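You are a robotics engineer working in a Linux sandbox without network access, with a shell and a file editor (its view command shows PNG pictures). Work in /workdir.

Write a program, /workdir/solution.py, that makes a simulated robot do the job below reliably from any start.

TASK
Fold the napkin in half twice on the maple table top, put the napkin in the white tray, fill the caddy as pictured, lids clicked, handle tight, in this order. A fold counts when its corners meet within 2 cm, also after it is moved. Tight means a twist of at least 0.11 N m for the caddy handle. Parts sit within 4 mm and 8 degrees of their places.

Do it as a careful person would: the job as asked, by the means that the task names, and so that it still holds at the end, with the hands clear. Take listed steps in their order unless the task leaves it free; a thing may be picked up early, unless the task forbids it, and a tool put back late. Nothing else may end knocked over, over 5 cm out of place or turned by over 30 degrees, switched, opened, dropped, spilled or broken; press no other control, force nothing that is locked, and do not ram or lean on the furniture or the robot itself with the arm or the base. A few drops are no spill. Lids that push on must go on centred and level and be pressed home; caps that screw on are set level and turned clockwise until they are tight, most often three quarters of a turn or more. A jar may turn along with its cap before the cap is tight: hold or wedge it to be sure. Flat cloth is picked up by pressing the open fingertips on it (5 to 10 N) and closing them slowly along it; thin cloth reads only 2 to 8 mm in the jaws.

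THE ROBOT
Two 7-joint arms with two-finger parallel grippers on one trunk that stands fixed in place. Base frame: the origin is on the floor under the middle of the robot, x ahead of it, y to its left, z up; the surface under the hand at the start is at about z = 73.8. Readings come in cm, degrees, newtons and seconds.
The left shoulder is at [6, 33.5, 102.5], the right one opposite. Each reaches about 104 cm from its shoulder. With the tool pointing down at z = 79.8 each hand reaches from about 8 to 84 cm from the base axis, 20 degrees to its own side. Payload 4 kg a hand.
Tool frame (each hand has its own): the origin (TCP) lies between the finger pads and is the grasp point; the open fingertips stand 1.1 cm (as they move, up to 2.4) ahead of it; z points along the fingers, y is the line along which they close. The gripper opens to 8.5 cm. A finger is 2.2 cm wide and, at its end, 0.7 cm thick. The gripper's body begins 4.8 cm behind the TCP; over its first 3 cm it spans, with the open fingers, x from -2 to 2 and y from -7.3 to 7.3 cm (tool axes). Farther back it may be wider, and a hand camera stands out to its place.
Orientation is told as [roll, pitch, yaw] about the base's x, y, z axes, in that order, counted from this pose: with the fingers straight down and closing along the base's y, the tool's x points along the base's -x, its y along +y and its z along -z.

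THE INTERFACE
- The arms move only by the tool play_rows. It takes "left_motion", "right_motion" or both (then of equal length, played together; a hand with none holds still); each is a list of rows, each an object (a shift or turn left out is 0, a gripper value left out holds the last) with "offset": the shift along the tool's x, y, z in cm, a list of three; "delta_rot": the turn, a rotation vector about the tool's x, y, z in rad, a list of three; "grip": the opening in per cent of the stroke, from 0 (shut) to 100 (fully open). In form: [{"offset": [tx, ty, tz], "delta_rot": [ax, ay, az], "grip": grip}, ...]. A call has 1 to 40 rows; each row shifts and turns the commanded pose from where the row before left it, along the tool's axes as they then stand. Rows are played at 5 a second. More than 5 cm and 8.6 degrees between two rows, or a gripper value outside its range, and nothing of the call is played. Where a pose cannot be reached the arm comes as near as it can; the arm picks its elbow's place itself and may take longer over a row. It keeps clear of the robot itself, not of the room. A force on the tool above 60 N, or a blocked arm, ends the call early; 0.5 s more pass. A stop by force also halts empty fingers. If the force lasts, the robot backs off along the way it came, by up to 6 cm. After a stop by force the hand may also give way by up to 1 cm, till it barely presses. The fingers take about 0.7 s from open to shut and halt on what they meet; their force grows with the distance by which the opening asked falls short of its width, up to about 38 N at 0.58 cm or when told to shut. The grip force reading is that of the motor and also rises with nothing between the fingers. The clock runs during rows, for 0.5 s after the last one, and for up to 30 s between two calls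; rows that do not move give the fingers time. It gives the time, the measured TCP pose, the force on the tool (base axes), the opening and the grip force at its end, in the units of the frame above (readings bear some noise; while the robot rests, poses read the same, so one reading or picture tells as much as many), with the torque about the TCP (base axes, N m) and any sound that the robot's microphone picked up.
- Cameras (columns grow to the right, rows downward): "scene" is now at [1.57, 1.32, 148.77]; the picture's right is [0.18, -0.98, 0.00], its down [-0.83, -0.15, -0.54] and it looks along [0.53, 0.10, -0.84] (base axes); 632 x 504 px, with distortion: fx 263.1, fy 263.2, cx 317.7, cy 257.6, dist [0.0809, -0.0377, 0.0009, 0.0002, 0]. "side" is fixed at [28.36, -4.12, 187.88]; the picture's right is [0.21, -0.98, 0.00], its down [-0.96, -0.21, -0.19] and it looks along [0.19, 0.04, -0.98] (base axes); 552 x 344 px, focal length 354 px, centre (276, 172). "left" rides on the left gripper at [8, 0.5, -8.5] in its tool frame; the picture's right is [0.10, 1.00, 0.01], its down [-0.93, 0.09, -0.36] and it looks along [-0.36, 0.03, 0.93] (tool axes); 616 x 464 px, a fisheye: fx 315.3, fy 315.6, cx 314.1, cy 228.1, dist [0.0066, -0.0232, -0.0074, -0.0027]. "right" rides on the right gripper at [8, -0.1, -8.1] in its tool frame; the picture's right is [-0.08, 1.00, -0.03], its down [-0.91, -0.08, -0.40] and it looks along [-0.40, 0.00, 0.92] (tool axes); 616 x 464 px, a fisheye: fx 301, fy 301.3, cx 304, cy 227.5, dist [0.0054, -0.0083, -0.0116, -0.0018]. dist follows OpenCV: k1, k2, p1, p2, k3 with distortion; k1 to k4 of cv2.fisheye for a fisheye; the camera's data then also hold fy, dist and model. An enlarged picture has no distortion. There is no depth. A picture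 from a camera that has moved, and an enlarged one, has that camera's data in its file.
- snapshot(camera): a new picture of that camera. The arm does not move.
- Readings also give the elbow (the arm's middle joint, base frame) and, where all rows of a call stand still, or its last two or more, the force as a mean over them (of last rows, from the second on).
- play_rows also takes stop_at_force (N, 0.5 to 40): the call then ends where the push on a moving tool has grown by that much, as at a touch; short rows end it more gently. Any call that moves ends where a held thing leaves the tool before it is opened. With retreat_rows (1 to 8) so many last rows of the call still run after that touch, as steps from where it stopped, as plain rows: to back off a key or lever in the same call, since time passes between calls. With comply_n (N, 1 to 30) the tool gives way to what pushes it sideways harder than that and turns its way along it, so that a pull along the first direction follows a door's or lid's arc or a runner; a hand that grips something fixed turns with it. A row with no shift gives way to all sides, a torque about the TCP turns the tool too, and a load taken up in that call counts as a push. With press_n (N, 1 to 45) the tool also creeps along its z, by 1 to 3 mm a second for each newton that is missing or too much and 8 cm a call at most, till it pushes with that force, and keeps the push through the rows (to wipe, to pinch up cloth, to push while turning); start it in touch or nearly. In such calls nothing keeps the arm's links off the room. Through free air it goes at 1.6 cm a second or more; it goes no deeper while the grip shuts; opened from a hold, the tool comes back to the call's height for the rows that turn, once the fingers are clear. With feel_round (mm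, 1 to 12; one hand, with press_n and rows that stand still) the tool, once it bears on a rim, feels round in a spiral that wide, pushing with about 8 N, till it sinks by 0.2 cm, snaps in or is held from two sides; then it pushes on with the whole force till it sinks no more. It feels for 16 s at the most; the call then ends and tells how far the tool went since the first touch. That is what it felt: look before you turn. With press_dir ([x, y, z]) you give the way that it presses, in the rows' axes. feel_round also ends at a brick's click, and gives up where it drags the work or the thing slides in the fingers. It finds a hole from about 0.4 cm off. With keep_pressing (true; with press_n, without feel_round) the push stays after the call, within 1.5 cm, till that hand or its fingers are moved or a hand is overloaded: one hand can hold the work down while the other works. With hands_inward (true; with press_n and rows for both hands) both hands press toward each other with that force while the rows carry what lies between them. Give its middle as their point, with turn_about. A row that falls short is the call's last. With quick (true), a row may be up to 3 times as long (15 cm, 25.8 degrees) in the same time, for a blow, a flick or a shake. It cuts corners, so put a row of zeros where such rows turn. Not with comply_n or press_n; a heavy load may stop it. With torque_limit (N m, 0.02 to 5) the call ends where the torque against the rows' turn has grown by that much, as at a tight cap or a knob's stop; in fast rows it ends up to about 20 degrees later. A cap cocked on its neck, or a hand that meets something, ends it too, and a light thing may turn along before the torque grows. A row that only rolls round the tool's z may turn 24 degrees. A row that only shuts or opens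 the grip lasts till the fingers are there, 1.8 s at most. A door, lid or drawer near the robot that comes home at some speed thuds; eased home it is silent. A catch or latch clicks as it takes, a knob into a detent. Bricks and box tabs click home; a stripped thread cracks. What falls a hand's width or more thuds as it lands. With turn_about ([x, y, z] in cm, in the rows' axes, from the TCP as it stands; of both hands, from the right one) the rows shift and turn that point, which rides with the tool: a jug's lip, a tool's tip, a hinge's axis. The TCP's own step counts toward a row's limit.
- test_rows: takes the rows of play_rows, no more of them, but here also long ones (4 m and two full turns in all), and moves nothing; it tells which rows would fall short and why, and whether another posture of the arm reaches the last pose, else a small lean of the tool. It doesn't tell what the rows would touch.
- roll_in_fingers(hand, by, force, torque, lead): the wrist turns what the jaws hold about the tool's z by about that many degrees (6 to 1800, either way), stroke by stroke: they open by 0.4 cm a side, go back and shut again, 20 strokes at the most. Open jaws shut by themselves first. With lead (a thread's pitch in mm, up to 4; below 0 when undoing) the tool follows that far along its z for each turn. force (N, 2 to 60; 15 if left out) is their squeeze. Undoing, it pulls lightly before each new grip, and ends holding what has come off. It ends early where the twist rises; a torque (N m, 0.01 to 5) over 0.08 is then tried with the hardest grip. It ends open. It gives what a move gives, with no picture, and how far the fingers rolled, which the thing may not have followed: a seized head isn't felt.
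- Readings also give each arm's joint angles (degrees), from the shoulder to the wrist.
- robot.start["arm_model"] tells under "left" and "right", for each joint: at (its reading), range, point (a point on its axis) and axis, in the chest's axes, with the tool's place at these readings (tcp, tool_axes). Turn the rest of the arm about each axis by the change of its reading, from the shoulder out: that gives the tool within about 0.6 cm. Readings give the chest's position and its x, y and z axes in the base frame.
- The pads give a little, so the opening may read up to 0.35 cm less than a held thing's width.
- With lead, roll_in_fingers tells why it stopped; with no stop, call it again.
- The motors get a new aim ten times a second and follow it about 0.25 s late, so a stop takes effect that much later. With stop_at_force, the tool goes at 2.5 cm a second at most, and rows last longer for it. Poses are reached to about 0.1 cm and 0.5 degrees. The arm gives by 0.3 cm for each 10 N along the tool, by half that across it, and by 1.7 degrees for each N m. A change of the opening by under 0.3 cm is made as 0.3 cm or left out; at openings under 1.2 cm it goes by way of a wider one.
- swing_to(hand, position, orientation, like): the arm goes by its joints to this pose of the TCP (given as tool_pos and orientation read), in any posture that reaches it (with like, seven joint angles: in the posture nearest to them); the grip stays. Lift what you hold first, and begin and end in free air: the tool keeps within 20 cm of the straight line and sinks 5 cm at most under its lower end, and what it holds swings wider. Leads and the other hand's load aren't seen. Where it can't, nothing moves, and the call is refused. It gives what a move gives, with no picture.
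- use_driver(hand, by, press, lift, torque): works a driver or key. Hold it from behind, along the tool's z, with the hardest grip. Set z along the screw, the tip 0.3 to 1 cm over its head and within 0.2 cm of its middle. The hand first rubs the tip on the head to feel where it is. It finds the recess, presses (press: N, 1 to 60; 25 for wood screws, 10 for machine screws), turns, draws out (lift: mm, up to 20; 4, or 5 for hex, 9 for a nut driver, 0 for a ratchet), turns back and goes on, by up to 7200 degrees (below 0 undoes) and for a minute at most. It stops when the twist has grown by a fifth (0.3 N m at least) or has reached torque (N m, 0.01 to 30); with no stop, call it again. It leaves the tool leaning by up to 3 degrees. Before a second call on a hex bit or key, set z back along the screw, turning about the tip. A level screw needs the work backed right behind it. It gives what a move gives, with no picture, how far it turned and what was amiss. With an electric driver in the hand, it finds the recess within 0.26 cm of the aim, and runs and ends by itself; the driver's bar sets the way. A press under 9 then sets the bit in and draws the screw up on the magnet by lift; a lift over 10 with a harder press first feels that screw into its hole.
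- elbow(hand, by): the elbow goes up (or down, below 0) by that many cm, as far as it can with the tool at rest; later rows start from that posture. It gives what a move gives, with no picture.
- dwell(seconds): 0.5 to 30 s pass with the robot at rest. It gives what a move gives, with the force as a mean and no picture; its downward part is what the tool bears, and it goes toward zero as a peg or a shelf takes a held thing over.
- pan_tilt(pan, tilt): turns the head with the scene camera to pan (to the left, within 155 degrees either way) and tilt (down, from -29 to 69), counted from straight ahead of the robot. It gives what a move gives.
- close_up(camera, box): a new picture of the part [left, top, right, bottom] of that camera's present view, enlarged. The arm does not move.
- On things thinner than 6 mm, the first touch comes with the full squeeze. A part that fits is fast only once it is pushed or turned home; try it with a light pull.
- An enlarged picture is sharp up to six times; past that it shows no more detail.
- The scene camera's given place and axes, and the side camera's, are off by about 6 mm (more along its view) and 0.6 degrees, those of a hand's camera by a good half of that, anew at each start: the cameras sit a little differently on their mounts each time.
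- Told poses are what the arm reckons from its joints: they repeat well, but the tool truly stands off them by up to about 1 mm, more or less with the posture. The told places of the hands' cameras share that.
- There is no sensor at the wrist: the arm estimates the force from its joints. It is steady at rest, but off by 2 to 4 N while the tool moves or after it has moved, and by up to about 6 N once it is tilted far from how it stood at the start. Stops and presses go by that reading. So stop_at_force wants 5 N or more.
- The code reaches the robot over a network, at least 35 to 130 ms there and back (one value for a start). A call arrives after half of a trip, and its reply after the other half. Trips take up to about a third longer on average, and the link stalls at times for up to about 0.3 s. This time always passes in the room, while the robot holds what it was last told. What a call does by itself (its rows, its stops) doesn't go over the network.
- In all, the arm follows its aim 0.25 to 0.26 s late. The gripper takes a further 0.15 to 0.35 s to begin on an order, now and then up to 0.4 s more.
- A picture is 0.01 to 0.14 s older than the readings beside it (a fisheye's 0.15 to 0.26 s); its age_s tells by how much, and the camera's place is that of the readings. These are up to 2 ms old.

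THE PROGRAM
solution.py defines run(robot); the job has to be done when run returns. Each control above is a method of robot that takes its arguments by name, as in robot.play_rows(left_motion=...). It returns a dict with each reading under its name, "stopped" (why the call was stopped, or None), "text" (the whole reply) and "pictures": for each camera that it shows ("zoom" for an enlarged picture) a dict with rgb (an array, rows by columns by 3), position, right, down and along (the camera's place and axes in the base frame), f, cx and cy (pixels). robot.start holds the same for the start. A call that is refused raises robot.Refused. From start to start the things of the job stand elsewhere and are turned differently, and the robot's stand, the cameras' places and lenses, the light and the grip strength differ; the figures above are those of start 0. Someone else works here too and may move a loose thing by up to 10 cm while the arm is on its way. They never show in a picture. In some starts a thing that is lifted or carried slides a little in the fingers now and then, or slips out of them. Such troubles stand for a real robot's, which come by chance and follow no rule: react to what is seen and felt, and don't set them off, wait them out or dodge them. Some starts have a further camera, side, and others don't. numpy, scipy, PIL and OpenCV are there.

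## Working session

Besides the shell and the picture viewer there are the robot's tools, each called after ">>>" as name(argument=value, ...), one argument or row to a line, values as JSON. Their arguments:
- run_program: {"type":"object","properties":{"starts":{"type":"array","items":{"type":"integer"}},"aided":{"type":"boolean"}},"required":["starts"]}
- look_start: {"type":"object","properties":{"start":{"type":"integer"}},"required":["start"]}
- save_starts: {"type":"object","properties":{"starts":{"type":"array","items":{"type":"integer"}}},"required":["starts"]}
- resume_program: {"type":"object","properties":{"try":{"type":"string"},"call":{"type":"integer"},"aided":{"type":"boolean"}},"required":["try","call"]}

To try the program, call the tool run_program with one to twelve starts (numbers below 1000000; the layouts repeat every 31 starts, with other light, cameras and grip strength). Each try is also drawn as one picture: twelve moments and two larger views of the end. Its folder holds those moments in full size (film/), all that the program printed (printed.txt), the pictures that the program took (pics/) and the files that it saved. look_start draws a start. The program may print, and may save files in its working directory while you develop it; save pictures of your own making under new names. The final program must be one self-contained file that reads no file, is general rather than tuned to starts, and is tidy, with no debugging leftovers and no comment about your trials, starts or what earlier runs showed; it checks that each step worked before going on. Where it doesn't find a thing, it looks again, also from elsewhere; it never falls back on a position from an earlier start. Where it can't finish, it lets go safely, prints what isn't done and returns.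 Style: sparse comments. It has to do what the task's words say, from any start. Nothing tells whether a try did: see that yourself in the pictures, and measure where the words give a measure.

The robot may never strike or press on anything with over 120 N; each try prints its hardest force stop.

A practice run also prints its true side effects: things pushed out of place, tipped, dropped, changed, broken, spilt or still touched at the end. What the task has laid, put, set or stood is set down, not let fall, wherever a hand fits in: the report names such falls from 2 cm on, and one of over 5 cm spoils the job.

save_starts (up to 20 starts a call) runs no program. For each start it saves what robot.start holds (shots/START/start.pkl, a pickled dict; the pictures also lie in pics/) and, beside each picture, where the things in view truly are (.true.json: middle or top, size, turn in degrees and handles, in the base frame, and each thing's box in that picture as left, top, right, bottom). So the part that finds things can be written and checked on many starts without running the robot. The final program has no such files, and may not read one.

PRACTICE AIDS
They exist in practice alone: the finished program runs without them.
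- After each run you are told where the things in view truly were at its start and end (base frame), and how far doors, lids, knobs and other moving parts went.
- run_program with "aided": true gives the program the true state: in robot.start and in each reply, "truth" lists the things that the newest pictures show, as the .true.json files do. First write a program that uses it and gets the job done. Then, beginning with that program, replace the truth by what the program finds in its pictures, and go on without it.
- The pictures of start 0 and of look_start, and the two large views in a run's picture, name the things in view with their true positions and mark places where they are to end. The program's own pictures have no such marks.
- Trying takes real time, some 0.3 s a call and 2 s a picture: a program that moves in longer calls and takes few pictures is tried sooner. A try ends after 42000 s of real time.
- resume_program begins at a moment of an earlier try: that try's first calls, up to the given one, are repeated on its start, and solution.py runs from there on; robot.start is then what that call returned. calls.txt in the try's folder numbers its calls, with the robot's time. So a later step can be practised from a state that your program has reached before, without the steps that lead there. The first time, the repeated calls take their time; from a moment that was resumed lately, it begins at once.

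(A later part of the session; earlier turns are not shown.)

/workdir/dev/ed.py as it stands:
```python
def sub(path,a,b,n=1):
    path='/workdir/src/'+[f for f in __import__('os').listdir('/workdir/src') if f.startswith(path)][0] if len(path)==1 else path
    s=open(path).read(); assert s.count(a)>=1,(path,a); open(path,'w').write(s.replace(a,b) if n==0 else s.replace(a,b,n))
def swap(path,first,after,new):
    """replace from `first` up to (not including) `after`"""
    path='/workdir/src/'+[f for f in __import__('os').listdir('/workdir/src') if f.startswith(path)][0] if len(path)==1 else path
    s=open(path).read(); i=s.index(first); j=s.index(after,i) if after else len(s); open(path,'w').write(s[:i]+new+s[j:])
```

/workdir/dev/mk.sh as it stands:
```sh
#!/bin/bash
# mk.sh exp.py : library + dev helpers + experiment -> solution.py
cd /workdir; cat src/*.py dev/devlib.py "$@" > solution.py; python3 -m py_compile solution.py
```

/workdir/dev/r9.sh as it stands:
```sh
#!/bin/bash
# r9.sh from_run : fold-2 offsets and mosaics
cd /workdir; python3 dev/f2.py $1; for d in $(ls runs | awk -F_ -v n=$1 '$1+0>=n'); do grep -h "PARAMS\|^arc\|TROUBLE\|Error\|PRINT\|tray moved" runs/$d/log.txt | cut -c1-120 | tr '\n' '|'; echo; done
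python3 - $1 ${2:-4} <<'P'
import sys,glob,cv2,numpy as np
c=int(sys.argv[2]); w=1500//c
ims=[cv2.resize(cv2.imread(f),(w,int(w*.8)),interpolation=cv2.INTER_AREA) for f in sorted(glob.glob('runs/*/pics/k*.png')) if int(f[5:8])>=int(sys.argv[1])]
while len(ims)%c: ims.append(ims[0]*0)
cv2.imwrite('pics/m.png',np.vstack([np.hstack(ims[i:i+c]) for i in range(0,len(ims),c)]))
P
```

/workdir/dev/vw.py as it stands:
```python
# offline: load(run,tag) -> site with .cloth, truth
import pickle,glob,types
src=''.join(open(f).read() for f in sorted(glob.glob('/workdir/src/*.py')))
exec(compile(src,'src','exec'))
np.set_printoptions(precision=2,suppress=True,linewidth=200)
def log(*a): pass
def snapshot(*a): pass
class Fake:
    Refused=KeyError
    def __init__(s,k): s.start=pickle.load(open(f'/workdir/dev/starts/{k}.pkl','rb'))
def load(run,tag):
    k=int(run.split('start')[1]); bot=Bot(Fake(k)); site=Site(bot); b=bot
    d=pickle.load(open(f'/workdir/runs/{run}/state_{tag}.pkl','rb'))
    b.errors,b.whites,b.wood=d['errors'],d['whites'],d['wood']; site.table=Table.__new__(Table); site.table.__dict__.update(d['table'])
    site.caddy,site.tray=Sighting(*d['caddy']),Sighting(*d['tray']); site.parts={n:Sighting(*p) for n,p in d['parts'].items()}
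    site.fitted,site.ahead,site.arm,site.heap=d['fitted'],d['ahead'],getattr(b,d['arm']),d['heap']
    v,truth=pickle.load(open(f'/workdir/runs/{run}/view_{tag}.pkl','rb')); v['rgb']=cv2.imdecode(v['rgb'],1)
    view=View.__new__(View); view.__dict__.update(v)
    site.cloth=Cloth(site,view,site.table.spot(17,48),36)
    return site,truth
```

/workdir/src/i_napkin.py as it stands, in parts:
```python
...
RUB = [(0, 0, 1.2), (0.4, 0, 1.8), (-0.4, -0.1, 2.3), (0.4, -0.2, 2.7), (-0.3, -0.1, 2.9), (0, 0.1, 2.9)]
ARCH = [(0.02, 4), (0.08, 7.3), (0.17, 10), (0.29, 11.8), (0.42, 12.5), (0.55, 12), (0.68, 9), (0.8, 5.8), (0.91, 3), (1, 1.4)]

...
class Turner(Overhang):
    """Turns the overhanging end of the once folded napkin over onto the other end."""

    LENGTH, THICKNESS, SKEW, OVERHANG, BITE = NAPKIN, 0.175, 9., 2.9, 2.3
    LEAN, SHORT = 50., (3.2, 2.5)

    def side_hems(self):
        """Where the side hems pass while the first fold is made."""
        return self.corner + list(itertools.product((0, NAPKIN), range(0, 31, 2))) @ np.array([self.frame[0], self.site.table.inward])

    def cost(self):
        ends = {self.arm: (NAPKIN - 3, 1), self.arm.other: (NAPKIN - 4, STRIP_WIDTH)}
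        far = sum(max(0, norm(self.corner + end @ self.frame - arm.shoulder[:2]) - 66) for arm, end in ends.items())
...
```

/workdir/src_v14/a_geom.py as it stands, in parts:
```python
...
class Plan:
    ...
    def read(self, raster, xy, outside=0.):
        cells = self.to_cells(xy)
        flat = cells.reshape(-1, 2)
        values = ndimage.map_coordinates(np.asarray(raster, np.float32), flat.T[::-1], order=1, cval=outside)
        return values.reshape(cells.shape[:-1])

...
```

>>> resume_program(
  try="122_start28",
  call=224,
  aided=true,
)

```text
start 28: the program ran to its end; ended at 552 s after 48 calls; force stops 0; side effects: none; picture: runs/137_start28/film.png
truly, at the start (base frame, cm): napkin middle [72.0, -1.1, 76.0], its own corners [[66.5, 11.5, 76.7], [64.9, 3.0, 74.3], [83.9, -9.4, 74.0], [70.1, 1.6, 76.9]], 21% lying open; maple table top top [79.0, 38.5, 74.0], turned -89.0 degrees; tray top [79.4, 33.3, 74.4], turned -127.0 degrees; sprinkle caddy middle [76.1, -24.5, 75.8], turned -72.0 degrees; pink sprinkle shaker middle [54.3, -26.3, 77.0], turned 100.0 degrees; blue sprinkle shaker middle [59.7, -40.0, 77.0], turned 6.0 degrees; yellow sprinkle shaker middle [76.8, -36.1, 77.0], turned -54.0 degrees; purple sprinkle shaker middle [50.5, -3.3, 77.0], turned 57.0 degrees; pink shaker lid middle [52.3, -34.6, 74.7], turned 34.0 degrees; blue shaker lid middle [58.5, -29.7, 74.7], turned 179.0 degrees; yellow shaker lid middle [49.2, -19.2, 74.7], turned -92.0 degrees; purple shaker lid middle [53.6, 1.2, 74.7], turned -11.0 degrees; caddy handle middle [72.1, -38.3, 75.4], turned 138.0 degrees
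truly, at the end (base frame, cm): napkin middle [54.4, 13.2, 74.3], its own corners [[47.8, 21.2, 74.0], [47.6, 21.0, 74.1], [47.3, 21.9, 74.0], [47.1, 21.4, 74.9]], 26% lying open; maple table top top [79.0, 38.5, 74.0], turned -89.0 degrees; tray top [79.4, 33.3, 74.4], turned -127.0 degrees; sprinkle caddy middle [76.1, -24.5, 75.8], turned -72.0 degrees; pink sprinkle shaker middle [54.3, -26.3, 77.0], turned 100.0 degrees; blue sprinkle shaker middle [59.7, -40.0, 77.0], turned 6.0 degrees; yellow sprinkle shaker middle [76.8, -36.1, 77.0], turned -54.0 degrees; purple sprinkle shaker middle [63.1, -23.4, 77.0], turned 39.0 degrees; pink shaker lid middle [52.3, -34.6, 74.7], turned 34.0 degrees; blue shaker lid middle [58.5, -29.7, 74.7], turned 179.0 degrees; yellow shaker lid middle [53.4, -40.7, 74.7], turned -130.0 degrees; purple shaker lid middle [63.3, -34.4, 74.7], turned -29.0 degrees; caddy handle middle [72.1, -38.3, 75.4], turned 138.0 degrees; white pack middle [50.2, 49.2, 75.0], turned -139.0 degrees; pink pack middle [56.7, 58.9, 75.0], turned -87.0 degrees; pink pretzel box left front ear middle [53.8, 72.8, 74.1], turned to -0.0 degrees (shut 90.0, open 0.0)
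truly, parts that move: pink pretzel box left front ear turns from 90 (shut) to 0 (open) degrees: -0 at the start, -0 to -0 on the way, -0 at the end
```

```bash
cd /workdir; python3 dev/f3.py 136; dev/r9.sh 136
```

```text
run     bite  acr | tip   acr  h lean | sum  drag over after gain | across pred after | in-out len
136/27   2.2  0.5 |-2.9 -0.2 1.8 -32 |-0.7 -0.0 -1.8  1.8  2.5 |-0.8  0.5 | 0.7  [ 17.25  16.54 
137/28   2.2  0.4 |-2.9 -0.2 1.8 -19 |-0.8 -0.2 -1.9  0.5  1.1 |-0.6 -0.6 | 0.5  [ 16.44  16.7  
136/27   over -0.2, 0.1 -2.0,-1.6 -1.9,-0.2 | after -0.2, 0.1  2.1,-0.7  1.4, 1.8 | 2.6
137/28   over  0.4, 0.4 -1.8,-0.7 -1.6,-0.6 | after  0.2, 0.2  0.3,-0.6  0.8,-0.4 | 1.2
PARAMS {'arch': [[0.02, 3.8], [0.08, 6.8], [0.17, 9.3], [0.29, 11.2], [0.42, 12.3], [0.53, 12.5], [0.68, 11.5], [0.82, 9|arc 10 [[-32.0, 19.0], [-52.0, 0.0]]|
PARAMS {'arch': [[0.02, 3.8], [0.08, 6.8], [0.17, 9.3], [0.29, 11.2], [0.42, 12.3], [0.53, 12.5], [0.68, 11.5], [0.82, 9|arc 18 [[-51.0, 2.0], [-19.0, 26.0]]|
```

View /workdir/pics/m.png

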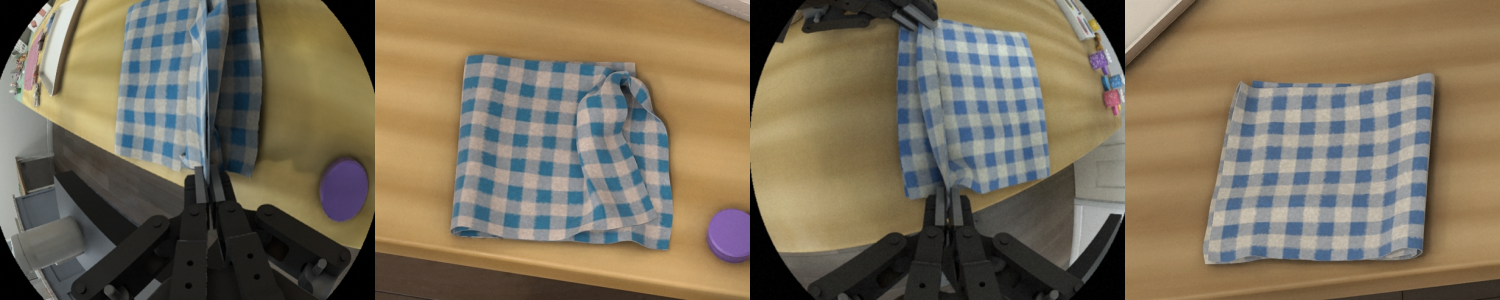

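```bash
cd /workdir && for r in 135_start27 136_start27 137_start28; do grep -h "way\|  over\|^NAP\|taken\|^packet" runs/$r/log.txt | cut -c1-150; done
```

```text
NAP 20 call 247 0.49 -2.1,59.7,-1.5 1.8,29.9,0.5 1.9,30.2,0.3 -1.8,60.2,-1.3 near [0.6 0.4 0.4 0.6] spread 30.6
packet [[-3.0, 60.4], [2.0, 29.2]] [ 31.57  16.41 523.06   0.78]
  taken -1.7,58.0,0.2: -2.8,60.0,1.1 1.8,29.8,0.5 1.9,30.2,0.3 -2.2,60.0,1.0 g 0.19 4.03 call 256
NAP 21 call 263 0.47 -1.8,60.3,2.0 2.4,29.9,0.6 2.5,30.3,0.4 -1.2,60.3,1.9 near [0.6 0.4 0.4 0.6] spread 30.7
  way -0.2,47.1,15.3 2.4,29.9,0.6 2.5,30.2,0.3 0.3,47.3,15.3 g 0.19 0.93 call 265
  way 0.5,39.1,13.5 2.4,29.9,0.6 2.5,30.2,0.4 1.0,39.2,13.7 g 0.19 0.93 call 267
  way 0.9,33.2,8.1 2.4,29.9,0.6 2.5,30.2,0.4 1.4,33.3,8.5 g 0.19 0.93 call 269
  way 1.2,31.2,3.5 2.4,29.9,0.5 2.4,30.2,0.3 1.7,31.2,3.9 g 0.19 0.28 call 271
  over 1.2,31.2,3.5 2.4,29.9,0.5 2.4,30.2,0.3 1.7,31.2,3.9 g 0.19 0.28 call 272
NAP 22 call 282 0.27 2.1,27.8,0.2 2.3,29.9,0.2 2.4,30.2,0.1 2.8,28.2,0.3 near [0.8 0.3 0.3 0.8] spread 2.4
packet [[0.5, 44.5], [2.0, 27.4]] [ 17.21  16.53 280.76   0.82]
NAP 20 call 247 0.49 -2.1,59.7,-1.5 1.8,29.9,0.5 1.9,30.2,0.3 -1.8,60.2,-1.3 near [0.6 0.4 0.4 0.6] spread 30.6
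packet [[-3.0, 60.4], [2.0, 29.2]] [ 31.57  16.41 522.99   0.78]
  taken -1.7,58.1,0.2: -2.9,60.1,1.1 1.8,29.8,0.5 1.9,30.2,0.3 -2.2,60.0,1.0 g 0.19 4.03 call 256
NAP 21 call 263 0.46 -1.8,60.4,2.1 3.1,30.4,0.6 3.2,30.6,0.4 -1.1,60.4,2.0 near [0.7 0.3 0.3 0.7] spread 30.4
  way -0.2,47.5,14.3 3.1,30.4,0.6 3.2,30.6,0.4 0.5,47.7,14.3 g 0.19 0.28 call 265
  way 0.4,39.7,12.6 3.1,30.4,0.6 3.2,30.6,0.4 1.5,39.9,12.8 g 0.19 0.28 call 267
  way 0.8,34.9,8.5 3.1,30.4,0.6 3.2,30.6,0.4 2.2,35.1,8.9 g 0.19 0.28 call 269
  way 1.2,32.1,3.1 3.1,30.4,0.6 3.2,30.6,0.3 2.6,32.2,3.6 g 0.19 0.28 call 271
  over 1.2,32.1,3.1 3.1,30.4,0.6 3.2,30.6,0.3 2.6,32.2,3.6 g 0.19 0.28 call 272
NAP 22 call 282 0.27 2.6,28.2,0.1 3.0,30.4,0.3 3.1,30.6,0.1 5.0,29.3,0.2 near [2.2 0.3 0.3 2.4] spread 2.6
packet [[0.9, 44.9], [2.5, 27.7]] [ 17.25  16.54 275.76   0.54]
NAP 20 call 237 0.5 2.3,67.4,-0.1 2.1,67.5,-0.0 -2.4,36.3,-0.7 -1.9,36.5,-1.2 near [0.2 0.2 0.8 0.8] spread 31.5
packet [[2.2, 68.2], [-2.8, 36.1]] [ 32.46  16.78 547.85   0.87]
  taken -1.7,38.4,0.3: 2.3,67.4,-0.1 2.1,67.5,-0.0 -2.5,36.2,1.5 -2.2,36.8,1.0 g 6.02 0.26 call 245
NAP 21 call 252 0.47 3.1,67.0,-0.1 2.9,66.9,-0.0 -1.4,35.8,2.4 -1.0,36.4,1.9 near [0.2 0.2 0.9 0.9] spread 31.6
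  way 3.1,67.0,-0.1 3.0,66.9,-0.0 -0.2,48.2,14.5 0.2,48.3,13.9 g 0.32 0.19 call 254
  way 3.1,67.0,-0.1 3.0,66.9,-0.0 0.8,56.3,13.8 1.1,56.1,13.2 g 0.32 0.19 call 256
  way 3.1,67.0,-0.1 3.0,66.9,-0.0 1.3,62.1,9.0 1.5,61.9,8.5 g 0.32 0.19 call 258
  way 3.0,66.7,-0.1 2.6,66.4,-0.0 1.8,64.9,3.7 1.7,64.7,3.3 g 0.32 0.19 call 260
  over 3.0,66.7,-0.1 2.6,66.4,-0.0 1.8,64.9,3.7 1.7,64.7,3.3 g 0.32 0.19 call 261
NAP 22 call 271 0.26 3.0,66.9,-0.1 2.8,66.7,-0.0 2.5,67.6,-0.1 2.3,67.1,0.8 near [0.3 0.3 0.9 1. ] spread 1.2
packet [[2.4, 68.1], [0.6, 51.8]] [ 16.44  16.7  274.64   0.83]
```

```bash
cd /workdir && python3 - <<'P'
exec(open('dev/ed.py').read())
sub('i',"ARCH = [(0.02, 4), (0.08, 7.3), (0.17, 10), (0.29, 11.8), (0.42, 12.5), (0.55, 12), (0.68, 9), (0.8, 5.8), (0.91, 3), (1, 1.4)]",
"ARCH = [(0.02, 3.8), (0.08, 6.8), (0.17, 9.3), (0.29, 11.2), (0.42, 12.2), (0.55, 12), (0.68, 10.4), (0.81, 7.8), (0.92, 4.8),\n        (0.98, 2.6), (1, 1.4)]")
sub('i',"LEAN, SHORT = 50., (3.2, 2.5)","LEAN, SHORT = 50., (3.8, 3.0)")
P
cat dev/t5.py; dev/mk.sh dev/t5.py
```

```text
@guarded
def run(bot):
    P['cap']=520
    site=Site(bot)
    site.explore(); site.feel_table(); site.calibrate(); check(site); snapshot(site)
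    p=Picker(site); F=Folder(p); log('lane',F.lane())
    try: F.fold_away(); log('NAPKIN DONE',SPY.now)
    except Trouble as t: log('NAPKIN FAILED',t)
```

>>> run_program(
  starts=[0,1,3,5,6,12,13,15,17,22,25,30],
  aided=true,
)

```text
start 0: the program ran to its end; ended at 710 s after 274 calls; force stops 0; side effects: none; picture: runs/138_start0/film.png
truly, at the start (base frame, cm): napkin middle [58.8, 9.7, 75.5], its own corners [[51.7, 19.1, 73.9], [52.2, 12.8, 74.0], [70.7, -1.1, 73.8], [52.4, 11.7, 75.3]], 29% lying open; maple table top top [65.0, 47.8, 73.8], turned -85.0 degrees; tray top [54.9, 37.4, 74.2], turned -43.0 degrees; sprinkle caddy middle [66.1, -14.7, 75.6], turned 87.0 degrees; pink sprinkle shaker middle [48.4, -32.0, 76.8], turned -78.0 degrees; blue sprinkle shaker middle [49.6, 0.3, 76.8], turned 144.0 degrees; yellow sprinkle shaker middle [64.6, -24.9, 76.8], turned 72.0 degrees; purple sprinkle shaker middle [41.8, -23.1, 76.8], turned -140.0 degrees; pink shaker lid middle [55.4, -6.7, 74.5], turned -41.0 degrees; blue shaker lid middle [52.1, -25.4, 74.5], turned -132.0 degrees; yellow shaker lid middle [50.4, -17.3, 74.5], turned -33.0 degrees; purple shaker lid middle [74.0, -31.8, 74.5], turned -22.0 degrees; caddy handle middle [42.2, -31.2, 75.2], turned -63.0 degrees; white tray middle [54.9, 37.4, 74.8], turned -43.0 degrees
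truly, at the end (base frame, cm): napkin middle [54.2, 4.3, 74.2], its own corners [[35.0, 15.7, 73.8], [46.1, -13.5, 73.8], [61.5, -7.8, 75.2], [59.6, 20.2, 74.9]], 73% lying open; maple table top top [65.0, 47.8, 73.8], turned -85.0 degrees; tray top [54.9, 37.4, 74.2], turned -43.0 degrees; sprinkle caddy middle [66.1, -14.7, 75.6], turned 87.0 degrees; pink sprinkle shaker middle [48.4, -32.0, 76.8], turned -78.0 degrees; blue sprinkle shaker middle [58.7, -29.8, 76.8], turned 119.0 degrees; yellow sprinkle shaker middle [64.6, -24.9, 76.8], turned 72.0 degrees; purple sprinkle shaker middle [41.8, -23.1, 76.8], turned -140.0 degrees; pink shaker lid middle [67.6, -30.0, 74.5], turned -106.0 degrees; blue shaker lid middle [52.1, -25.4, 74.5], turned -132.0 degrees; yellow shaker lid middle [73.2, -25.4, 74.5], turned -108.0 degrees; purple shaker lid middle [74.0, -31.8, 74.5], turned -22.0 degrees; caddy handle middle [42.2, -31.2, 75.2], turned -63.0 degrees; white pack middle [39.8, 54.5, 74.8], turned -83.0 degrees; pink pack middle [41.4, 66.6, 74.8], turned -83.0 degrees; blue pack middle [50.0, 59.4, 74.8], turned -77.0 degrees

start 1: the program ran to its end; ended at 723 s after 324 calls; force stops 0; side effects: none; picture: runs/138_start1/film.png
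truly, at the start (base frame, cm): napkin middle [63.9, -0.4, 76.2], its own corners [[58.6, 10.7, 75.4], [60.0, 0.9, 74.1], [73.7, -12.7, 74.1], [60.1, 2.1, 78.6]], 24% lying open; maple table top top [70.2, 36.9, 74.1], turned -86.0 degrees; tray top [52.3, 21.0, 74.5], turned -86.0 degrees; sprinkle caddy middle [68.5, -27.4, 75.9], turned -76.0 degrees; pink sprinkle shaker middle [52.5, -36.3, 77.1], turned -155.0 degrees; blue sprinkle shaker middle [65.2, -43.6, 77.1], turned 96.0 degrees; yellow sprinkle shaker middle [68.3, -38.2, 77.1], turned 20.0 degrees; purple sprinkle shaker middle [46.1, -35.5, 77.1], turned -93.0 degrees; pink shaker lid middle [56.2, -18.3, 74.8], turned -105.0 degrees; blue shaker lid middle [56.6, -32.8, 74.8], turned -85.0 degrees; yellow shaker lid middle [56.5, -9.4, 74.8], turned 60.0 degrees; purple shaker lid middle [43.2, -9.7, 74.8], turned 173.0 degrees; caddy handle middle [76.4, -39.6, 75.5], turned 22.0 degrees; white tray middle [52.3, 21.0, 75.1], turned -86.0 degrees
truly, at the end (base frame, cm): napkin middle [58.2, -2.4, 75.2], its own corners [[48.6, -7.0, 74.1], [58.9, -22.8, 74.1], [56.2, -6.1, 74.1], [57.8, 13.1, 74.9]], 43% lying open; maple table top top [70.2, 36.9, 74.1], turned -86.0 degrees; tray top [52.3, 21.0, 74.5], turned -86.0 degrees; sprinkle caddy middle [68.5, -27.4, 75.9], turned -76.0 degrees; pink sprinkle shaker middle [52.5, -36.3, 77.1], turned -155.0 degrees; blue sprinkle shaker middle [65.2, -43.6, 77.1], turned 96.0 degrees; yellow sprinkle shaker middle [68.3, -38.2, 77.1], turned 20.0 degrees; purple sprinkle shaker middle [46.1, -35.5, 77.1], turned -93.0 degrees; pink shaker lid middle [53.1, -42.0, 74.8], turned -72.0 degrees; blue shaker lid middle [56.6, -32.8, 74.8], turned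 -85.0 degrees; yellow shaker lid middle [47.1, -42.4, 74.8], turned 93.0 degrees; purple shaker lid middle [60.6, -40.7, 76.0], turned -176.0 degrees; caddy handle middle [76.4, -39.6, 75.5], turned 22.0 degrees; white pack middle [41.5, 45.3, 75.1], turned -61.0 degrees; pink pack middle [47.1, 56.3, 75.1], turned -84.0 degrees; pink pretzel box left front ear middle [43.6, 70.1, 74.2], turned to -0.0 degrees (shut 90.0, open 0.0)
truly, parts that move: pink pretzel box left front ear turns from 90 (shut) to 0 (open) degrees: -0 at the start, -0 to -0 on the way, -0 at the end

start 3: the program ran to its end; ended at 563 s after 251 calls; force stops 0; side effects: none; picture: runs/138_start3/film.png
truly, at the start (base frame, cm): napkin middle [58.1, 0.8, 75.1], its own corners [[53.9, 13.7, 74.1], [52.5, 1.8, 73.2], [67.8, -8.3, 73.2], [54.8, 3.0, 77.9]], 24% lying open; maple table top top [60.5, 39.5, 73.1], turned -84.0 degrees; tray top [45.6, 26.8, 73.5], turned -98.0 degrees; sprinkle caddy middle [62.2, -24.9, 74.9], turned -109.0 degrees; pink sprinkle shaker middle [52.4, -41.8, 76.1], turned 84.0 degrees; blue sprinkle shaker middle [38.2, -26.3, 76.1], turned -55.0 degrees; yellow sprinkle shaker middle [57.4, -40.4, 76.1], turned 12.0 degrees; purple sprinkle shaker middle [42.0, -17.4, 76.1], turned 0.0 degrees; pink shaker lid middle [48.3, -31.7, 73.8], turned 136.0 degrees; blue shaker lid middle [45.0, -25.3, 73.8], turned 21.0 degrees; yellow shaker lid middle [43.3, -40.2, 73.8], turned -39.0 degrees; purple shaker lid middle [48.6, -19.1, 73.8], turned -50.0 degrees; caddy handle middle [69.2, -36.0, 74.5], turned 47.0 degrees; white tray middle [45.6, 26.8, 74.1], turned -98.0 degrees; caddy leaflet middle [81.6, -6.2, 86.4],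 turned -86.0 degrees; blue pack middle [51.2, 44.2, 74.2], turned -21.0 degrees
truly, at the end (base frame, cm): napkin middle [49.7, -1.6, 73.3], its own corners [[35.7, -19.0, 73.2], [61.0, -17.2, 73.9], [55.3, 14.6, 73.3], [33.0, 13.1, 73.2]], 84% lying open; maple table top top [60.5, 39.5, 73.1], turned -84.0 degrees; tray top [45.7, 26.7, 73.5], turned -98.0 degrees; sprinkle caddy middle [62.2, -24.9, 74.9], turned -109.0 degrees; pink sprinkle shaker middle [52.4, -41.8, 76.1], turned 84.0 degrees; blue sprinkle shaker middle [61.4, -36.6, 76.1], turned -59.0 degrees; yellow sprinkle shaker middle [57.4, -40.4, 76.1], turned 12.0 degrees; purple sprinkle shaker middle [55.0, -34.3, 76.1], turned 36.0 degrees; pink shaker lid middle [48.3, -31.7, 73.8], turned 136.0 degrees; blue shaker lid middle [45.0, -25.3, 73.8], turned 21.0 degrees; yellow shaker lid middle [43.3, -40.2, 73.8], turned -39.0 degrees; purple shaker lid middle [48.3, -37.9, 73.8], turned -83.0 degrees; caddy handle middle [69.2, -36.0, 74.5], turned 47.0 degrees; white pack middle [32.5, 51.8, 74.2], turned -96.0 degrees; pink pack middle [36.6, 57.9, 74.2], turned -82.0 degrees; brown pack middle [49.0, 59.3, 74.2], turned -86.0 degrees

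start 5: the program ran to its end; ended at 615 s after 269 calls; force stops 0; side effects: none; picture: runs/138_start5/film.png
truly, at the start (base frame, cm): napkin middle [50.8, 9.5, 75.6], its own corners [[43.2, 17.7, 73.5], [47.5, 11.5, 73.6], [54.5, 6.5, 75.1], [47.1, 11.2, 73.5]], 20% lying open; maple table top top [56.5, 44.9, 73.4], turned -83.0 degrees; tray top [46.1, 32.6, 73.8], turned -79.0 degrees; sprinkle caddy middle [62.0, -17.8, 75.2], turned 108.0 degrees; pink sprinkle shaker middle [40.9, -37.2, 76.4], turned 108.0 degrees; blue sprinkle shaker middle [42.9, -29.1, 76.4], turned 47.0 degrees; yellow sprinkle shaker middle [40.1, 1.2, 76.4], turned -121.0 degrees; purple sprinkle shaker middle [50.1, -25.2, 76.4], turned 17.0 degrees; pink shaker lid middle [41.7, -5.7, 74.1], turned 75.0 degrees; blue shaker lid middle [39.0, -14.5, 74.1], turned 113.0 degrees; yellow shaker lid middle [48.1, -18.6, 74.1], turned -139.0 degrees; purple shaker lid middle [32.9, -15.1, 74.1], turned 52.0 degrees; caddy handle middle [66.2, -31.6, 74.8], turned -30.0 degrees; white tray middle [46.1, 32.6, 74.4], turned -79.0 degrees; caddy leaflet middle [82.1, -10.6, 86.7], turned -92.0 degrees
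truly, at the end (base frame, cm): napkin middle [44.5, 3.0, 73.6], its own corners [[51.6, -13.2, 73.5], [31.7, -12.9, 73.5], [29.7, 17.8, 74.3], [44.8, 17.3, 75.0]], 74% lying open; maple table top top [56.5, 44.9, 73.4], turned -83.0 degrees; tray top [46.1, 32.6, 73.8], turned -79.0 degrees; sprinkle caddy middle [62.2, -18.1, 75.2], turned 108.0 degrees; pink sprinkle shaker middle [40.9, -37.2, 76.4], turned 108.0 degrees; blue sprinkle shaker middle [42.9, -29.1, 76.4], turned 47.0 degrees; yellow sprinkle shaker middle [51.9, -32.8, 76.4], turned -134.0 degrees; purple sprinkle shaker middle [50.1, -25.2, 76.4], turned 17.0 degrees; pink shaker lid middle [57.9, -33.1, 74.1], turned 41.0 degrees; blue shaker lid middle [45.9, -34.5, 74.1], turned 69.0 degrees; yellow shaker lid middle [52.5, -20.7, 74.1], turned -173.0 degrees; purple shaker lid middle [68.3, -26.9, 74.1], turned 69.0 degrees; caddy handle middle [66.2, -31.6, 74.8], turned -30.0 degrees; white pack middle [27.0, 53.1, 74.5], turned -126.0 degrees; pink pack middle [32.4, 63.2, 74.5], turned -81.0 degrees; brown pack middle [44.8, 64.7, 74.5], turned -85.0 degrees

start 6: the program ran to its end; ended at 559 s after 253 calls; force stops 0; side effects: none; picture: runs/138_start6/film.png
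truly, at the start (base frame, cm): napkin middle [58.9, 5.9, 75.9], its own corners [[52.3, 17.0, 74.8], [53.7, 6.8, 73.4], [70.4, -3.4, 73.4], [56.5, 7.3, 77.1]], 22% lying open; maple table top top [73.5, 42.6, 73.3], turned -90.0 degrees; tray top [66.1, 30.3, 73.7], turned -80.0 degrees; sprinkle caddy middle [72.4, -17.9, 75.1], turned -84.0 degrees; pink sprinkle shaker middle [50.9, -23.3, 76.3], turned 61.0 degrees; blue sprinkle shaker middle [53.5, -30.8, 76.3], turned 17.0 degrees; yellow sprinkle shaker middle [79.4, -28.9, 76.3], turned 6.0 degrees; purple sprinkle shaker middle [69.3, -34.1, 76.3], turned -74.0 degrees; pink shaker lid middle [59.1, -16.4, 74.0], turned -172.0 degrees; blue shaker lid middle [44.0, -18.3, 74.0], turned -54.0 degrees; yellow shaker lid middle [55.7, -25.9, 74.0], turned 19.0 degrees; purple shaker lid middle [46.3, -33.0, 74.0], turned 26.0 degrees; caddy handle middle [52.4, -5.2, 74.7], turned -102.0 degrees; white tray middle [66.1, 30.3, 74.3], turned -80.0 degrees
truly, at the end (base frame, cm): napkin middle [58.8, -2.2, 73.8], its own corners [[43.2, 7.7, 73.4], [51.7, -14.9, 75.7], [54.8, -12.1, 73.5], [63.0, 16.3, 73.4]], 57% lying open; maple table top top [73.5, 42.6, 73.3], turned -90.0 degrees; tray top [66.1, 30.3, 73.7], turned -80.0 degrees; sprinkle caddy middle [72.4, -17.9, 75.1], turned -84.0 degrees; pink sprinkle shaker middle [50.9, -23.3, 76.3], turned 61.0 degrees; blue sprinkle shaker middle [53.5, -30.8, 76.3], turned 17.0 degrees; yellow sprinkle shaker middle [79.4, -28.9, 76.3], turned 6.0 degrees; purple sprinkle shaker middle [69.3, -34.1, 76.3], turned -74.0 degrees; pink shaker lid middle [62.1, -31.0, 74.0], turned 178.0 degrees; blue shaker lid middle [44.4, -18.5, 74.0], turned -62.0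 degrees; yellow shaker lid middle [55.7, -25.9, 74.0], turned 19.0 degrees; purple shaker lid middle [46.3, -33.0, 74.0], turned 26.0 degrees; caddy handle middle [60.4, -21.7, 74.7], turned 28.0 degrees; white pack middle [45.7, 54.7, 74.4], turned -105.0 degrees; pink pack middle [51.6, 63.5, 74.4], turned -88.0 degrees; pink pretzel box left front ear middle [49.0, 77.5, 73.4], turned to -0.0 degrees (shut 90.0, open 0.0)
truly, parts that move: pink pretzel box left front ear turns from 90 (shut) to 0 (open) degrees: -0 at the start, -0 to -0 on the way, -0 at the end

start 12: the program ran to its end; ended at 532 s after 247 calls; force stops 0; side effects: none; picture: runs/138_start12/film.png
truly, at the start (base frame, cm): napkin middle [60.8, 19.6, 77.0], its own corners [[55.5, 32.3, 77.2], [55.8, 21.4, 74.9], [70.3, 8.2, 76.9], [55.5, 24.1, 77.3]], 23% lying open; maple table top top [63.3, 58.2, 74.8], turned -84.0 degrees; tray top [52.5, 42.8, 75.2], turned -91.0 degrees; sprinkle caddy middle [64.3, -6.5, 76.6], turned -101.0 degrees; pink sprinkle shaker middle [48.3, -6.1, 77.8], turned -70.0 degrees; blue sprinkle shaker middle [42.8, -18.5, 77.8], turned -139.0 degrees; yellow sprinkle shaker middle [50.1, 3.6, 77.8], turned 167.0 degrees; purple sprinkle shaker middle [53.1, -11.7, 77.8], turned -133.0 degrees; pink shaker lid middle [46.1, 9.1, 75.5], turned -165.0 degrees; blue shaker lid middle [42.8, -1.0, 75.5], turned -75.0 degrees; yellow shaker lid middle [42.0, -9.2, 75.5], turned -93.0 degrees; purple shaker lid middle [65.4, -19.2, 75.5], turned -77.0 degrees; caddy handle middle [52.0, -23.2, 76.2], turned -102.0 degrees; white tray middle [52.5, 42.8, 75.8], turned -91.0 degrees; caddy leaflet middle [86.6, 12.1, 88.1],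 turned -71.0 degrees
truly, at the end (base frame, cm): napkin middle [43.3, 20.7, 75.2], its own corners [[34.8, 27.4, 74.9], [34.5, 27.1, 75.2], [35.3, 27.9, 74.9], [35.8, 27.8, 75.0]], 27% lying open; maple table top top [63.3, 58.2, 74.8], turned -84.0 degrees; tray top [52.7, 43.6, 75.2], turned -91.0 degrees; sprinkle caddy middle [64.3, -6.5, 76.6], turned -101.0 degrees; pink sprinkle shaker middle [75.7, -11.8, 77.8], turned -63.0 degrees; blue sprinkle shaker middle [59.3, -17.5, 77.8], turned -143.0 degrees; yellow sprinkle shaker middle [50.0, -16.6, 77.8], turned -146.0 degrees; purple sprinkle shaker middle [53.1, -11.7, 77.8], turned -133.0 degrees; pink shaker lid middle [47.7, -22.8, 75.5], turned 91.0 degrees; blue shaker lid middle [78.4, -18.5, 75.5], turned -79.0 degrees; yellow shaker lid middle [72.4, -18.1, 75.5], turned -126.0 degrees; purple shaker lid middle [65.4, -19.2, 75.5], turned -77.0 degrees; caddy handle middle [52.0, -23.2, 76.2], turned -102.0 degrees; white pack middle [37.4, 67.8, 75.9], turned -101.0 degrees; pink pack middle [39.4, 76.6, 75.9], turned -82.0 degrees; pink pretzel box left front ear middle [35.3, 90.2, 74.9], turned to -0.0 degrees (shut 90.0, open 0.0)
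truly, parts that move: pink pretzel box left front ear turns from 90 (shut) to 0 (open) degrees: -0 at the start, -0 to -0 on the way, -0 at the end

start 13: the program ran to its end; ended at 788 s after 333 calls; force stops 0; side effects: none; picture: runs/138_start13/film.png
truly, at the start (base frame, cm): napkin middle [63.8, -14.0, 75.9], its own corners [[58.7, -1.3, 75.5], [57.7, -9.7, 73.6], [72.3, -22.2, 73.6], [61.8, -13.2, 80.7]], 20% lying open; maple table top top [74.1, 27.7, 73.5], turned -96.0 degrees; tray top [62.7, 20.3, 73.9], turned -118.0 degrees; sprinkle caddy middle [60.3, -31.7, 75.3], turned -85.0 degrees; pink sprinkle shaker middle [41.5, -27.6, 76.5], turned -138.0 degrees; blue sprinkle shaker middle [62.2, -46.5, 76.5], turned 162.0 degrees; yellow sprinkle shaker middle [43.6, -46.0, 76.5], turned 92.0 degrees; purple sprinkle shaker middle [45.1, -32.2, 76.5], turned -55.0 degrees; pink shaker lid middle [34.1, -49.8, 74.2], turned 121.0 degrees; blue shaker lid middle [38.1, -37.0, 74.2], turned -93.0 degrees; yellow shaker lid middle [54.1, -50.8, 74.2], turned -32.0 degrees; purple shaker lid middle [56.9, -43.7, 74.2], turned -7.0 degrees; caddy handle middle [69.2, -40.5, 74.9], turned 52.0 degrees
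truly, at the end (base frame, cm): napkin middle [57.4, -1.5, 75.2], its own corners [[52.9, -3.1, 75.8], [59.4, 13.3, 74.0], [46.0, -4.0, 73.6], [62.9, -17.0, 73.8]], 33% lying open; maple table top top [74.1, 27.7, 73.5], turned -96.0 degrees; tray top [62.7, 20.3, 73.9], turned -118.0 degrees; sprinkle caddy middle [60.3, -31.7, 75.3], turned -85.0 degrees; pink sprinkle shaker middle [41.5, -27.6, 76.5], turned -138.0 degrees; blue sprinkle shaker middle [62.2, -46.5, 76.5], turned 162.0 degrees; yellow sprinkle shaker middle [43.6, -46.0, 76.5], turned 92.0 degrees; purple sprinkle shaker middle [45.1, -32.2, 76.5], turned -55.0 degrees; pink shaker lid middle [34.1, -49.8, 74.2], turned 121.0 degrees; blue shaker lid middle [38.1, -37.0, 74.2], turned -93.0 degrees; yellow shaker lid middle [54.1, -50.8, 74.2], turned -32.0 degrees; purple shaker lid middle [56.9, -43.7, 74.2], turned -7.0 degrees; caddy handle middle [69.2, -40.5, 74.9], turned 52.0 degrees; pink pack middle [54.7, 50.9, 74.6], turned -94.0 degrees; white pack middle [53.8, 42.2, 74.6], turned -99.0 degrees; pink pretzel box left front ear middle [53.7, 65.1, 73.6], turned to -0.0 degrees (shut 90.0, open 0.0)
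truly, parts that move: pink pretzel box left front ear turns from 90 (shut) to 0 (open) degrees: -0 at the start, -0 to -0 on the way, -0 at the end

start 15: the program ran to its end; ended at 643 s after 259 calls; force stops 0; side effects: none; picture: runs/138_start15/film.png
truly, at the start (base frame, cm): napkin middle [68.8, 1.8, 76.1], its own corners [[61.7, 13.1, 75.3], [64.6, 4.6, 74.2], [72.8, -1.6, 76.3], [64.2, 6.8, 75.0]], 22% lying open; maple table top top [79.4, 41.4, 74.1], turned -87.0 degrees; tray top [74.5, 33.8, 74.5], turned -102.0 degrees; sprinkle caddy middle [74.8, -18.7, 75.9], turned -90.0 degrees; pink sprinkle shaker middle [80.6, -32.5, 77.1], turned -101.0 degrees; blue sprinkle shaker middle [58.5, -39.1, 77.1], turned -103.0 degrees; yellow sprinkle shaker middle [62.6, -22.9, 77.1], turned 73.0 degrees; purple sprinkle shaker middle [57.2, -31.8, 77.1], turned 86.0 degrees; pink shaker lid middle [52.8, -28.8, 74.8], turned -87.0 degrees; blue shaker lid middle [51.5, -6.8, 74.8], turned 156.0 degrees; yellow shaker lid middle [61.8, -16.0, 74.8], turned -13.0 degrees; purple shaker lid middle [76.2, -36.3, 74.8], turned 28.0 degrees; caddy handle middle [69.6, -34.9, 75.5], turned 85.0 degrees
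truly, at the end (base frame, cm): napkin middle [70.9, -2.0, 75.6], its own corners [[60.0, -11.0, 74.2], [62.9, -6.7, 74.8], [70.5, 18.9, 74.2], [68.4, -5.5, 74.2]], 25% lying open; maple table top top [79.4, 41.4, 74.1], turned -87.0 degrees; tray top [74.5, 33.8, 74.5], turned -102.0 degrees; sprinkle caddy middle [74.8, -18.7, 75.9], turned -90.0 degrees; pink sprinkle shaker middle [80.6, -32.5, 77.1], turned -101.0 degrees; blue sprinkle shaker middle [58.5, -39.1, 77.1], turned -103.0 degrees; yellow sprinkle shaker middle [62.6, -22.9, 77.1], turned 73.0 degrees; purple sprinkle shaker middle [57.2, -31.8, 77.1], turned 86.0 degrees; pink shaker lid middle [52.8, -28.8, 74.8], turned -87.0 degrees; blue shaker lid middle [55.0, -21.4, 74.8], turned 138.0 degrees; yellow shaker lid middle [63.0, -16.2, 74.8], turned -31.0 degrees; purple shaker lid middle [76.2, -36.3, 74.8], turned 28.0 degrees; caddy handle middle [69.6, -34.9, 75.5], turned 85.0 degrees; pink pack middle [56.6, 61.2, 75.2], turned -85.0 degrees; white pack middle [59.1, 47.5, 75.2], turned -138.0 degrees; pink pretzel box left front ear middle [53.4, 75.1, 74.2], turned to -0.0 degrees (shut 90.0, open 0.0)
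truly, parts that move: pink pretzel box left front ear turns from 90 (shut) to 0 (open) degrees: -0 at the start, -0 to -0 on the way, -0 at the end

start 17: the program ran to its end; ended at 628 s after 337 calls; force stops 0; side effects: ws napkin on the floor; wb pack blue was pushed out of place; picture: runs/138_start17/film.png
truly, at the start (base frame, cm): napkin middle [57.1, 2.0, 76.0], its own corners [[47.2, 8.8, 75.3], [51.8, 3.3, 74.3], [69.9, -3.5, 74.9], [53.5, 3.7, 75.6]], 24% lying open; maple table top top [67.6, 37.4, 74.3], turned -90.0 degrees; tray top [53.9, 24.6, 74.7], turned -81.0 degrees; sprinkle caddy middle [62.5, -21.9, 76.1], turned 179.0 degrees; pink sprinkle shaker middle [43.7, -6.3, 77.3], turned -77.0 degrees; blue sprinkle shaker middle [50.3, -26.5, 77.3], turned -151.0 degrees; yellow sprinkle shaker middle [36.4, -38.7, 77.3], turned -73.0 degrees; purple sprinkle shaker middle [47.3, -12.1, 77.3], turned -29.0 degrees; pink shaker lid middle [44.8, -36.2, 75.0], turned -97.0 degrees; blue shaker lid middle [55.1, -37.4, 75.0], turned -106.0 degrees; yellow shaker lid middle [61.0, -34.9, 75.0], turned -29.0 degrees; purple shaker lid middle [43.2, -25.1, 75.0], turned -111.0 degrees; caddy handle middle [70.9, -40.4, 75.7], turned 50.0 degrees; white tray middle [53.9, 24.6, 75.3], turned -81.0 degrees
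truly, at the end (base frame, cm): napkin middle [26.5, 7.0, 3.1], its own corners [[14.9, -3.9, 4.7], [24.2, 2.0, 1.7], [34.5, 9.7, 0.6], [25.1, 0.0, 1.5]], 21% lying open; maple table top top [67.6, 37.4, 74.3], turned -90.0 degrees; tray top [53.9, 24.6, 74.7], turned -81.0 degrees; sprinkle caddy middle [67.2, -22.8, 76.1], turned 179.0 degrees; pink sprinkle shaker middle [50.6, -33.0, 77.3], turned -108.0 degrees; blue sprinkle shaker middle [50.3, -26.5, 77.3], turned -151.0 degrees; yellow sprinkle shaker middle [49.5, -40.0, 77.3], turned -73.0 degrees; purple sprinkle shaker middle [63.6, -40.3, 77.3], turned -58.0 degrees; pink shaker lid middle [44.8, -36.2, 75.0], turned -97.0 degrees; blue shaker lid middle [55.1, -37.4, 75.0], turned -106.0 degrees; yellow shaker lid middle [61.0, -34.9, 75.0], turned -29.0 degrees; purple shaker lid middle [67.5, -34.2, 75.0], turned -161.0 degrees; caddy handle middle [70.9, -40.4, 75.7], turned 50.0 degrees; white pack middle [43.9, 49.2, 75.3], turned -53.0 degrees; pink pack middle [46.0, 58.4, 75.3], turned -88.0 degrees; pink pretzel box left front ear middle [43.5, 72.4, 74.4], turned to -0.0 degrees (shut 90.0, open 0.0)
truly, parts that move: pink pretzel box left front ear turns from 90 (shut) to 0 (open) degrees: -0 at the start, -0 to -0 on the way, -0 at the end; pink pretzel box inner wall turns from 90 (shut) to 0 (open) degrees: -0 at the start, -0 to -0 on the way, -0 at the end; pink pretzel box right front ear turns from 90 (shut) to 0 (open) degrees: -0 at the start, -0 to -0 on the way, -0 at the end

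start 22: the program ran to its end; ended at 572 s after 239 calls; force stops 0; side effects: none; picture: runs/138_start22/film.png
truly, at the start (base frame, cm): napkin middle [53.5, 55.5, 76.2], its own corners [[40.2, 59.1, 75.5], [48.0, 52.6, 74.1], [63.6, 58.4, 74.1], [53.5, 52.3, 79.5]], 19% lying open; maple table top top [30.8, 85.3, 74.0], turned -43.0 degrees; tray top [33.9, 77.5, 74.4], turned -31.0 degrees; sprinkle caddy middle [75.0, 35.0, 75.8], turned 18.0 degrees; pink sprinkle shaker middle [61.9, 29.0, 77.0], turned 169.0 degrees; blue sprinkle shaker middle [63.4, 13.0, 77.0], turned 124.0 degrees; yellow sprinkle shaker middle [66.4, 19.2, 77.0], turned -73.0 degrees; purple sprinkle shaker middle [79.8, 21.7, 77.0], turned 9.0 degrees; pink shaker lid middle [58.0, 21.4, 74.7], turned -133.0 degrees; blue shaker lid middle [89.2, 31.9, 74.7], turned 30.0 degrees; yellow shaker lid middle [53.6, 40.4, 74.7], turned 14.0 degrees; purple shaker lid middle [44.7, 37.8, 74.7], turned -176.0 degrees; caddy handle middle [74.0, 13.7, 75.4], turned -34.0 degrees; white tray middle [33.9, 77.5, 75.0], turned -31.0 degrees; caddy leaflet middle [80.7, 64.5, 87.3], turned -50.0 degrees
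truly, at the end (base frame, cm): napkin middle [48.1, 48.4, 74.3], its own corners [[40.6, 66.3, 74.5], [26.7, 45.6, 74.2], [53.3, 28.2, 74.1], [63.3, 45.2, 74.3]], 80% lying open; maple table top top [30.8, 85.3, 74.0], turned -43.0 degrees; tray top [33.9, 77.5, 74.4], turned -31.0 degrees; sprinkle caddy middle [72.9, 40.6, 75.8], turned 17.0 degrees; pink sprinkle shaker middle [61.9, 29.0, 77.0], turned 169.0 degrees; blue sprinkle shaker middle [63.4, 13.0, 77.0], turned 124.0 degrees; yellow sprinkle shaker middle [66.4, 19.2, 77.0], turned -73.0 degrees; purple sprinkle shaker middle [79.8, 21.7, 77.0], turned 9.0 degrees; pink shaker lid middle [58.0, 21.4, 74.7], turned -133.0 degrees; blue shaker lid middle [89.2, 31.9, 74.7], turned 30.0 degrees; yellow shaker lid middle [67.4, 25.1, 74.7], turned -70.0 degrees; purple shaker lid middle [73.1, 22.7, 74.7], turned 161.0 degrees; caddy handle middle [74.0, 13.7, 75.4], turned -34.0 degrees; white pack middle [2.9, 75.9, 75.0], turned -94.0 degrees; pink pack middle [0.6, 83.8, 75.0], turned -41.0 degrees; blue pack middle [18.4, 88.6, 75.0], turned -72.0 degrees

start 25: the program ran to its end; ended at 550 s after 240 calls; force stops 0; side effects: none; picture: runs/138_start25/film.png
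truly, at the start (base frame, cm): napkin middle [69.4, 0.8, 76.4], its own corners [[61.2, 11.2, 76.5], [64.7, 2.5, 74.4], [81.5, -6.9, 74.4], [66.6, 1.4, 74.6]], 24% lying open; maple table top top [74.7, 38.1, 74.3], turned -88.0 degrees; tray top [57.7, 28.6, 74.7], turned -103.0 degrees; sprinkle caddy middle [69.8, -22.6, 76.1], turned -88.0 degrees; pink sprinkle shaker middle [58.1, -33.7, 77.3], turned 103.0 degrees; blue sprinkle shaker middle [74.8, -35.1, 77.3], turned -36.0 degrees; yellow sprinkle shaker middle [56.5, -19.1, 77.3], turned 103.0 degrees; purple sprinkle shaker middle [63.5, -42.0, 77.3], turned -84.0 degrees; pink shaker lid middle [54.5, -39.3, 75.0], turned 60.0 degrees; blue shaker lid middle [49.3, -6.8, 75.0], turned 97.0 degrees; yellow shaker lid middle [46.8, -27.5, 75.0], turned 123.0 degrees; purple shaker lid middle [46.4, -13.9, 75.0], turned 161.0 degrees; caddy handle middle [88.5, -41.1, 75.7], turned -16.0 degrees; white tray middle [57.7, 28.6, 75.3], turned -103.0 degrees; white pack middle [56.5, 47.1, 75.3], turned -110.0 degrees
truly, at the end (base frame, cm): napkin middle [66.3, -2.8, 75.6], its own corners [[55.1, -10.9, 76.3], [59.5, -16.2, 74.5], [67.7, 12.6, 74.4], [68.6, 9.2, 74.4]], 28% lying open; maple table top top [74.7, 38.1, 74.3], turned -88.0 degrees; tray top [57.7, 28.6, 74.7], turned -103.0 degrees; sprinkle caddy middle [69.7, -22.9, 76.1], turned -87.0 degrees; pink sprinkle shaker middle [58.1, -33.7, 77.3], turned 103.0 degrees; blue sprinkle shaker middle [74.8, -35.1, 77.3], turned -36.0 degrees; yellow sprinkle shaker middle [50.1, -33.6, 77.3], turned 99.0 degrees; purple sprinkle shaker middle [63.5, -42.0, 77.3], turned -84.0 degrees; pink shaker lid middle [54.5, -39.3, 75.0], turned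 60.0 degrees; blue shaker lid middle [53.9, -27.5, 75.0], turned 130.0 degrees; yellow shaker lid middle [46.8, -27.5, 75.0], turned 123.0 degrees; purple shaker lid middle [67.1, -34.9, 75.0], turned 163.0 degrees; caddy handle middle [88.5, -41.1, 75.7], turned -16.0 degrees; pink pack middle [52.1, 58.1, 75.3], turned -86.0 degrees; white pack middle [56.5, 47.1, 75.3], turned -110.0 degrees; pink pretzel box left front ear middle [49.0, 71.9, 74.4], turned to -0.0 degrees (shut 90.0, open 0.0)
truly, parts that move: pink pretzel box left front ear turns from 90 (shut) to 0 (open) degrees: -0 at the start, -0 to -0 on the way, -0 at the end

start 30: the program ran to its end; ended at 561 s after 270 calls; force stops 0; side effects: none; picture: runs/138_start30/film.png
truly, at the start (base frame, cm): napkin middle [50.8, 47.1, 75.7], its own corners [[40.6, 48.2, 73.6], [46.3, 45.5, 73.6], [64.8, 47.0, 73.6], [46.3, 44.9, 73.6]], 24% lying open; maple table top top [32.9, 80.8, 73.5], turned -47.0 degrees; tray top [34.7, 68.3, 73.9], turned -26.0 degrees; sprinkle caddy middle [72.6, 34.2, 75.3], turned -56.0 degrees; pink sprinkle shaker middle [59.9, 29.0, 76.5], turned 37.0 degrees; blue sprinkle shaker middle [61.3, 22.6, 76.5], turned -154.0 degrees; yellow sprinkle shaker middle [54.8, 12.1, 76.5], turned 54.0 degrees; purple sprinkle shaker middle [40.5, 35.0, 76.5], turned 31.0 degrees; pink shaker lid middle [66.0, 5.3, 74.2], turned -77.0 degrees; blue shaker lid middle [42.0, 27.7, 74.2], turned 92.0 degrees; yellow shaker lid middle [55.9, 20.0, 74.2], turned -132.0 degrees; purple shaker lid middle [63.5, 13.8, 74.2], turned 139.0 degrees; caddy handle middle [80.2, 24.0, 74.9], turned -154.0 degrees; white tray middle [34.7, 68.3, 74.5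], turned -26.0 degrees
truly, at the end (base frame, cm): napkin middle [48.0, 41.0, 73.8], its own corners [[65.8, 37.7, 76.5], [47.9, 19.3, 74.7], [25.7, 41.6, 73.6], [43.8, 59.1, 74.8]], 87% lying open; maple table top top [32.9, 80.8, 73.5], turned -47.0 degrees; tray top [34.7, 68.3, 73.9], turned -26.0 degrees; sprinkle caddy middle [72.6, 34.2, 75.3], turned -56.0 degrees; pink sprinkle shaker middle [66.1, 18.6, 76.5], turned 70.0 degrees; blue sprinkle shaker middle [61.3, 22.6, 76.5], turned -154.0 degrees; yellow sprinkle shaker middle [70.8, 12.2, 76.5], turned 57.0 degrees; purple sprinkle shaker middle [71.1, 19.2, 76.5], turned -6.0 degrees; pink shaker lid middle [66.0, 5.3, 74.2], turned -77.0 degrees; blue shaker lid middle [60.7, 8.3, 74.2], turned 115.0 degrees; yellow shaker lid middle [56.0, 19.8, 74.2], turned -133.0 degrees; purple shaker lid middle [63.5, 13.8, 74.2], turned 139.0 degrees; caddy handle middle [80.2, 24.0, 74.9], turned -154.0 degrees; white pack middle [5.8, 74.0, 74.6], turned -62.0 degrees; pink pack middle [2.7, 81.0, 74.6], turned -45.0 degrees; blue pack middle [21.3, 82.2, 74.6], turned 0.0 degrees
```

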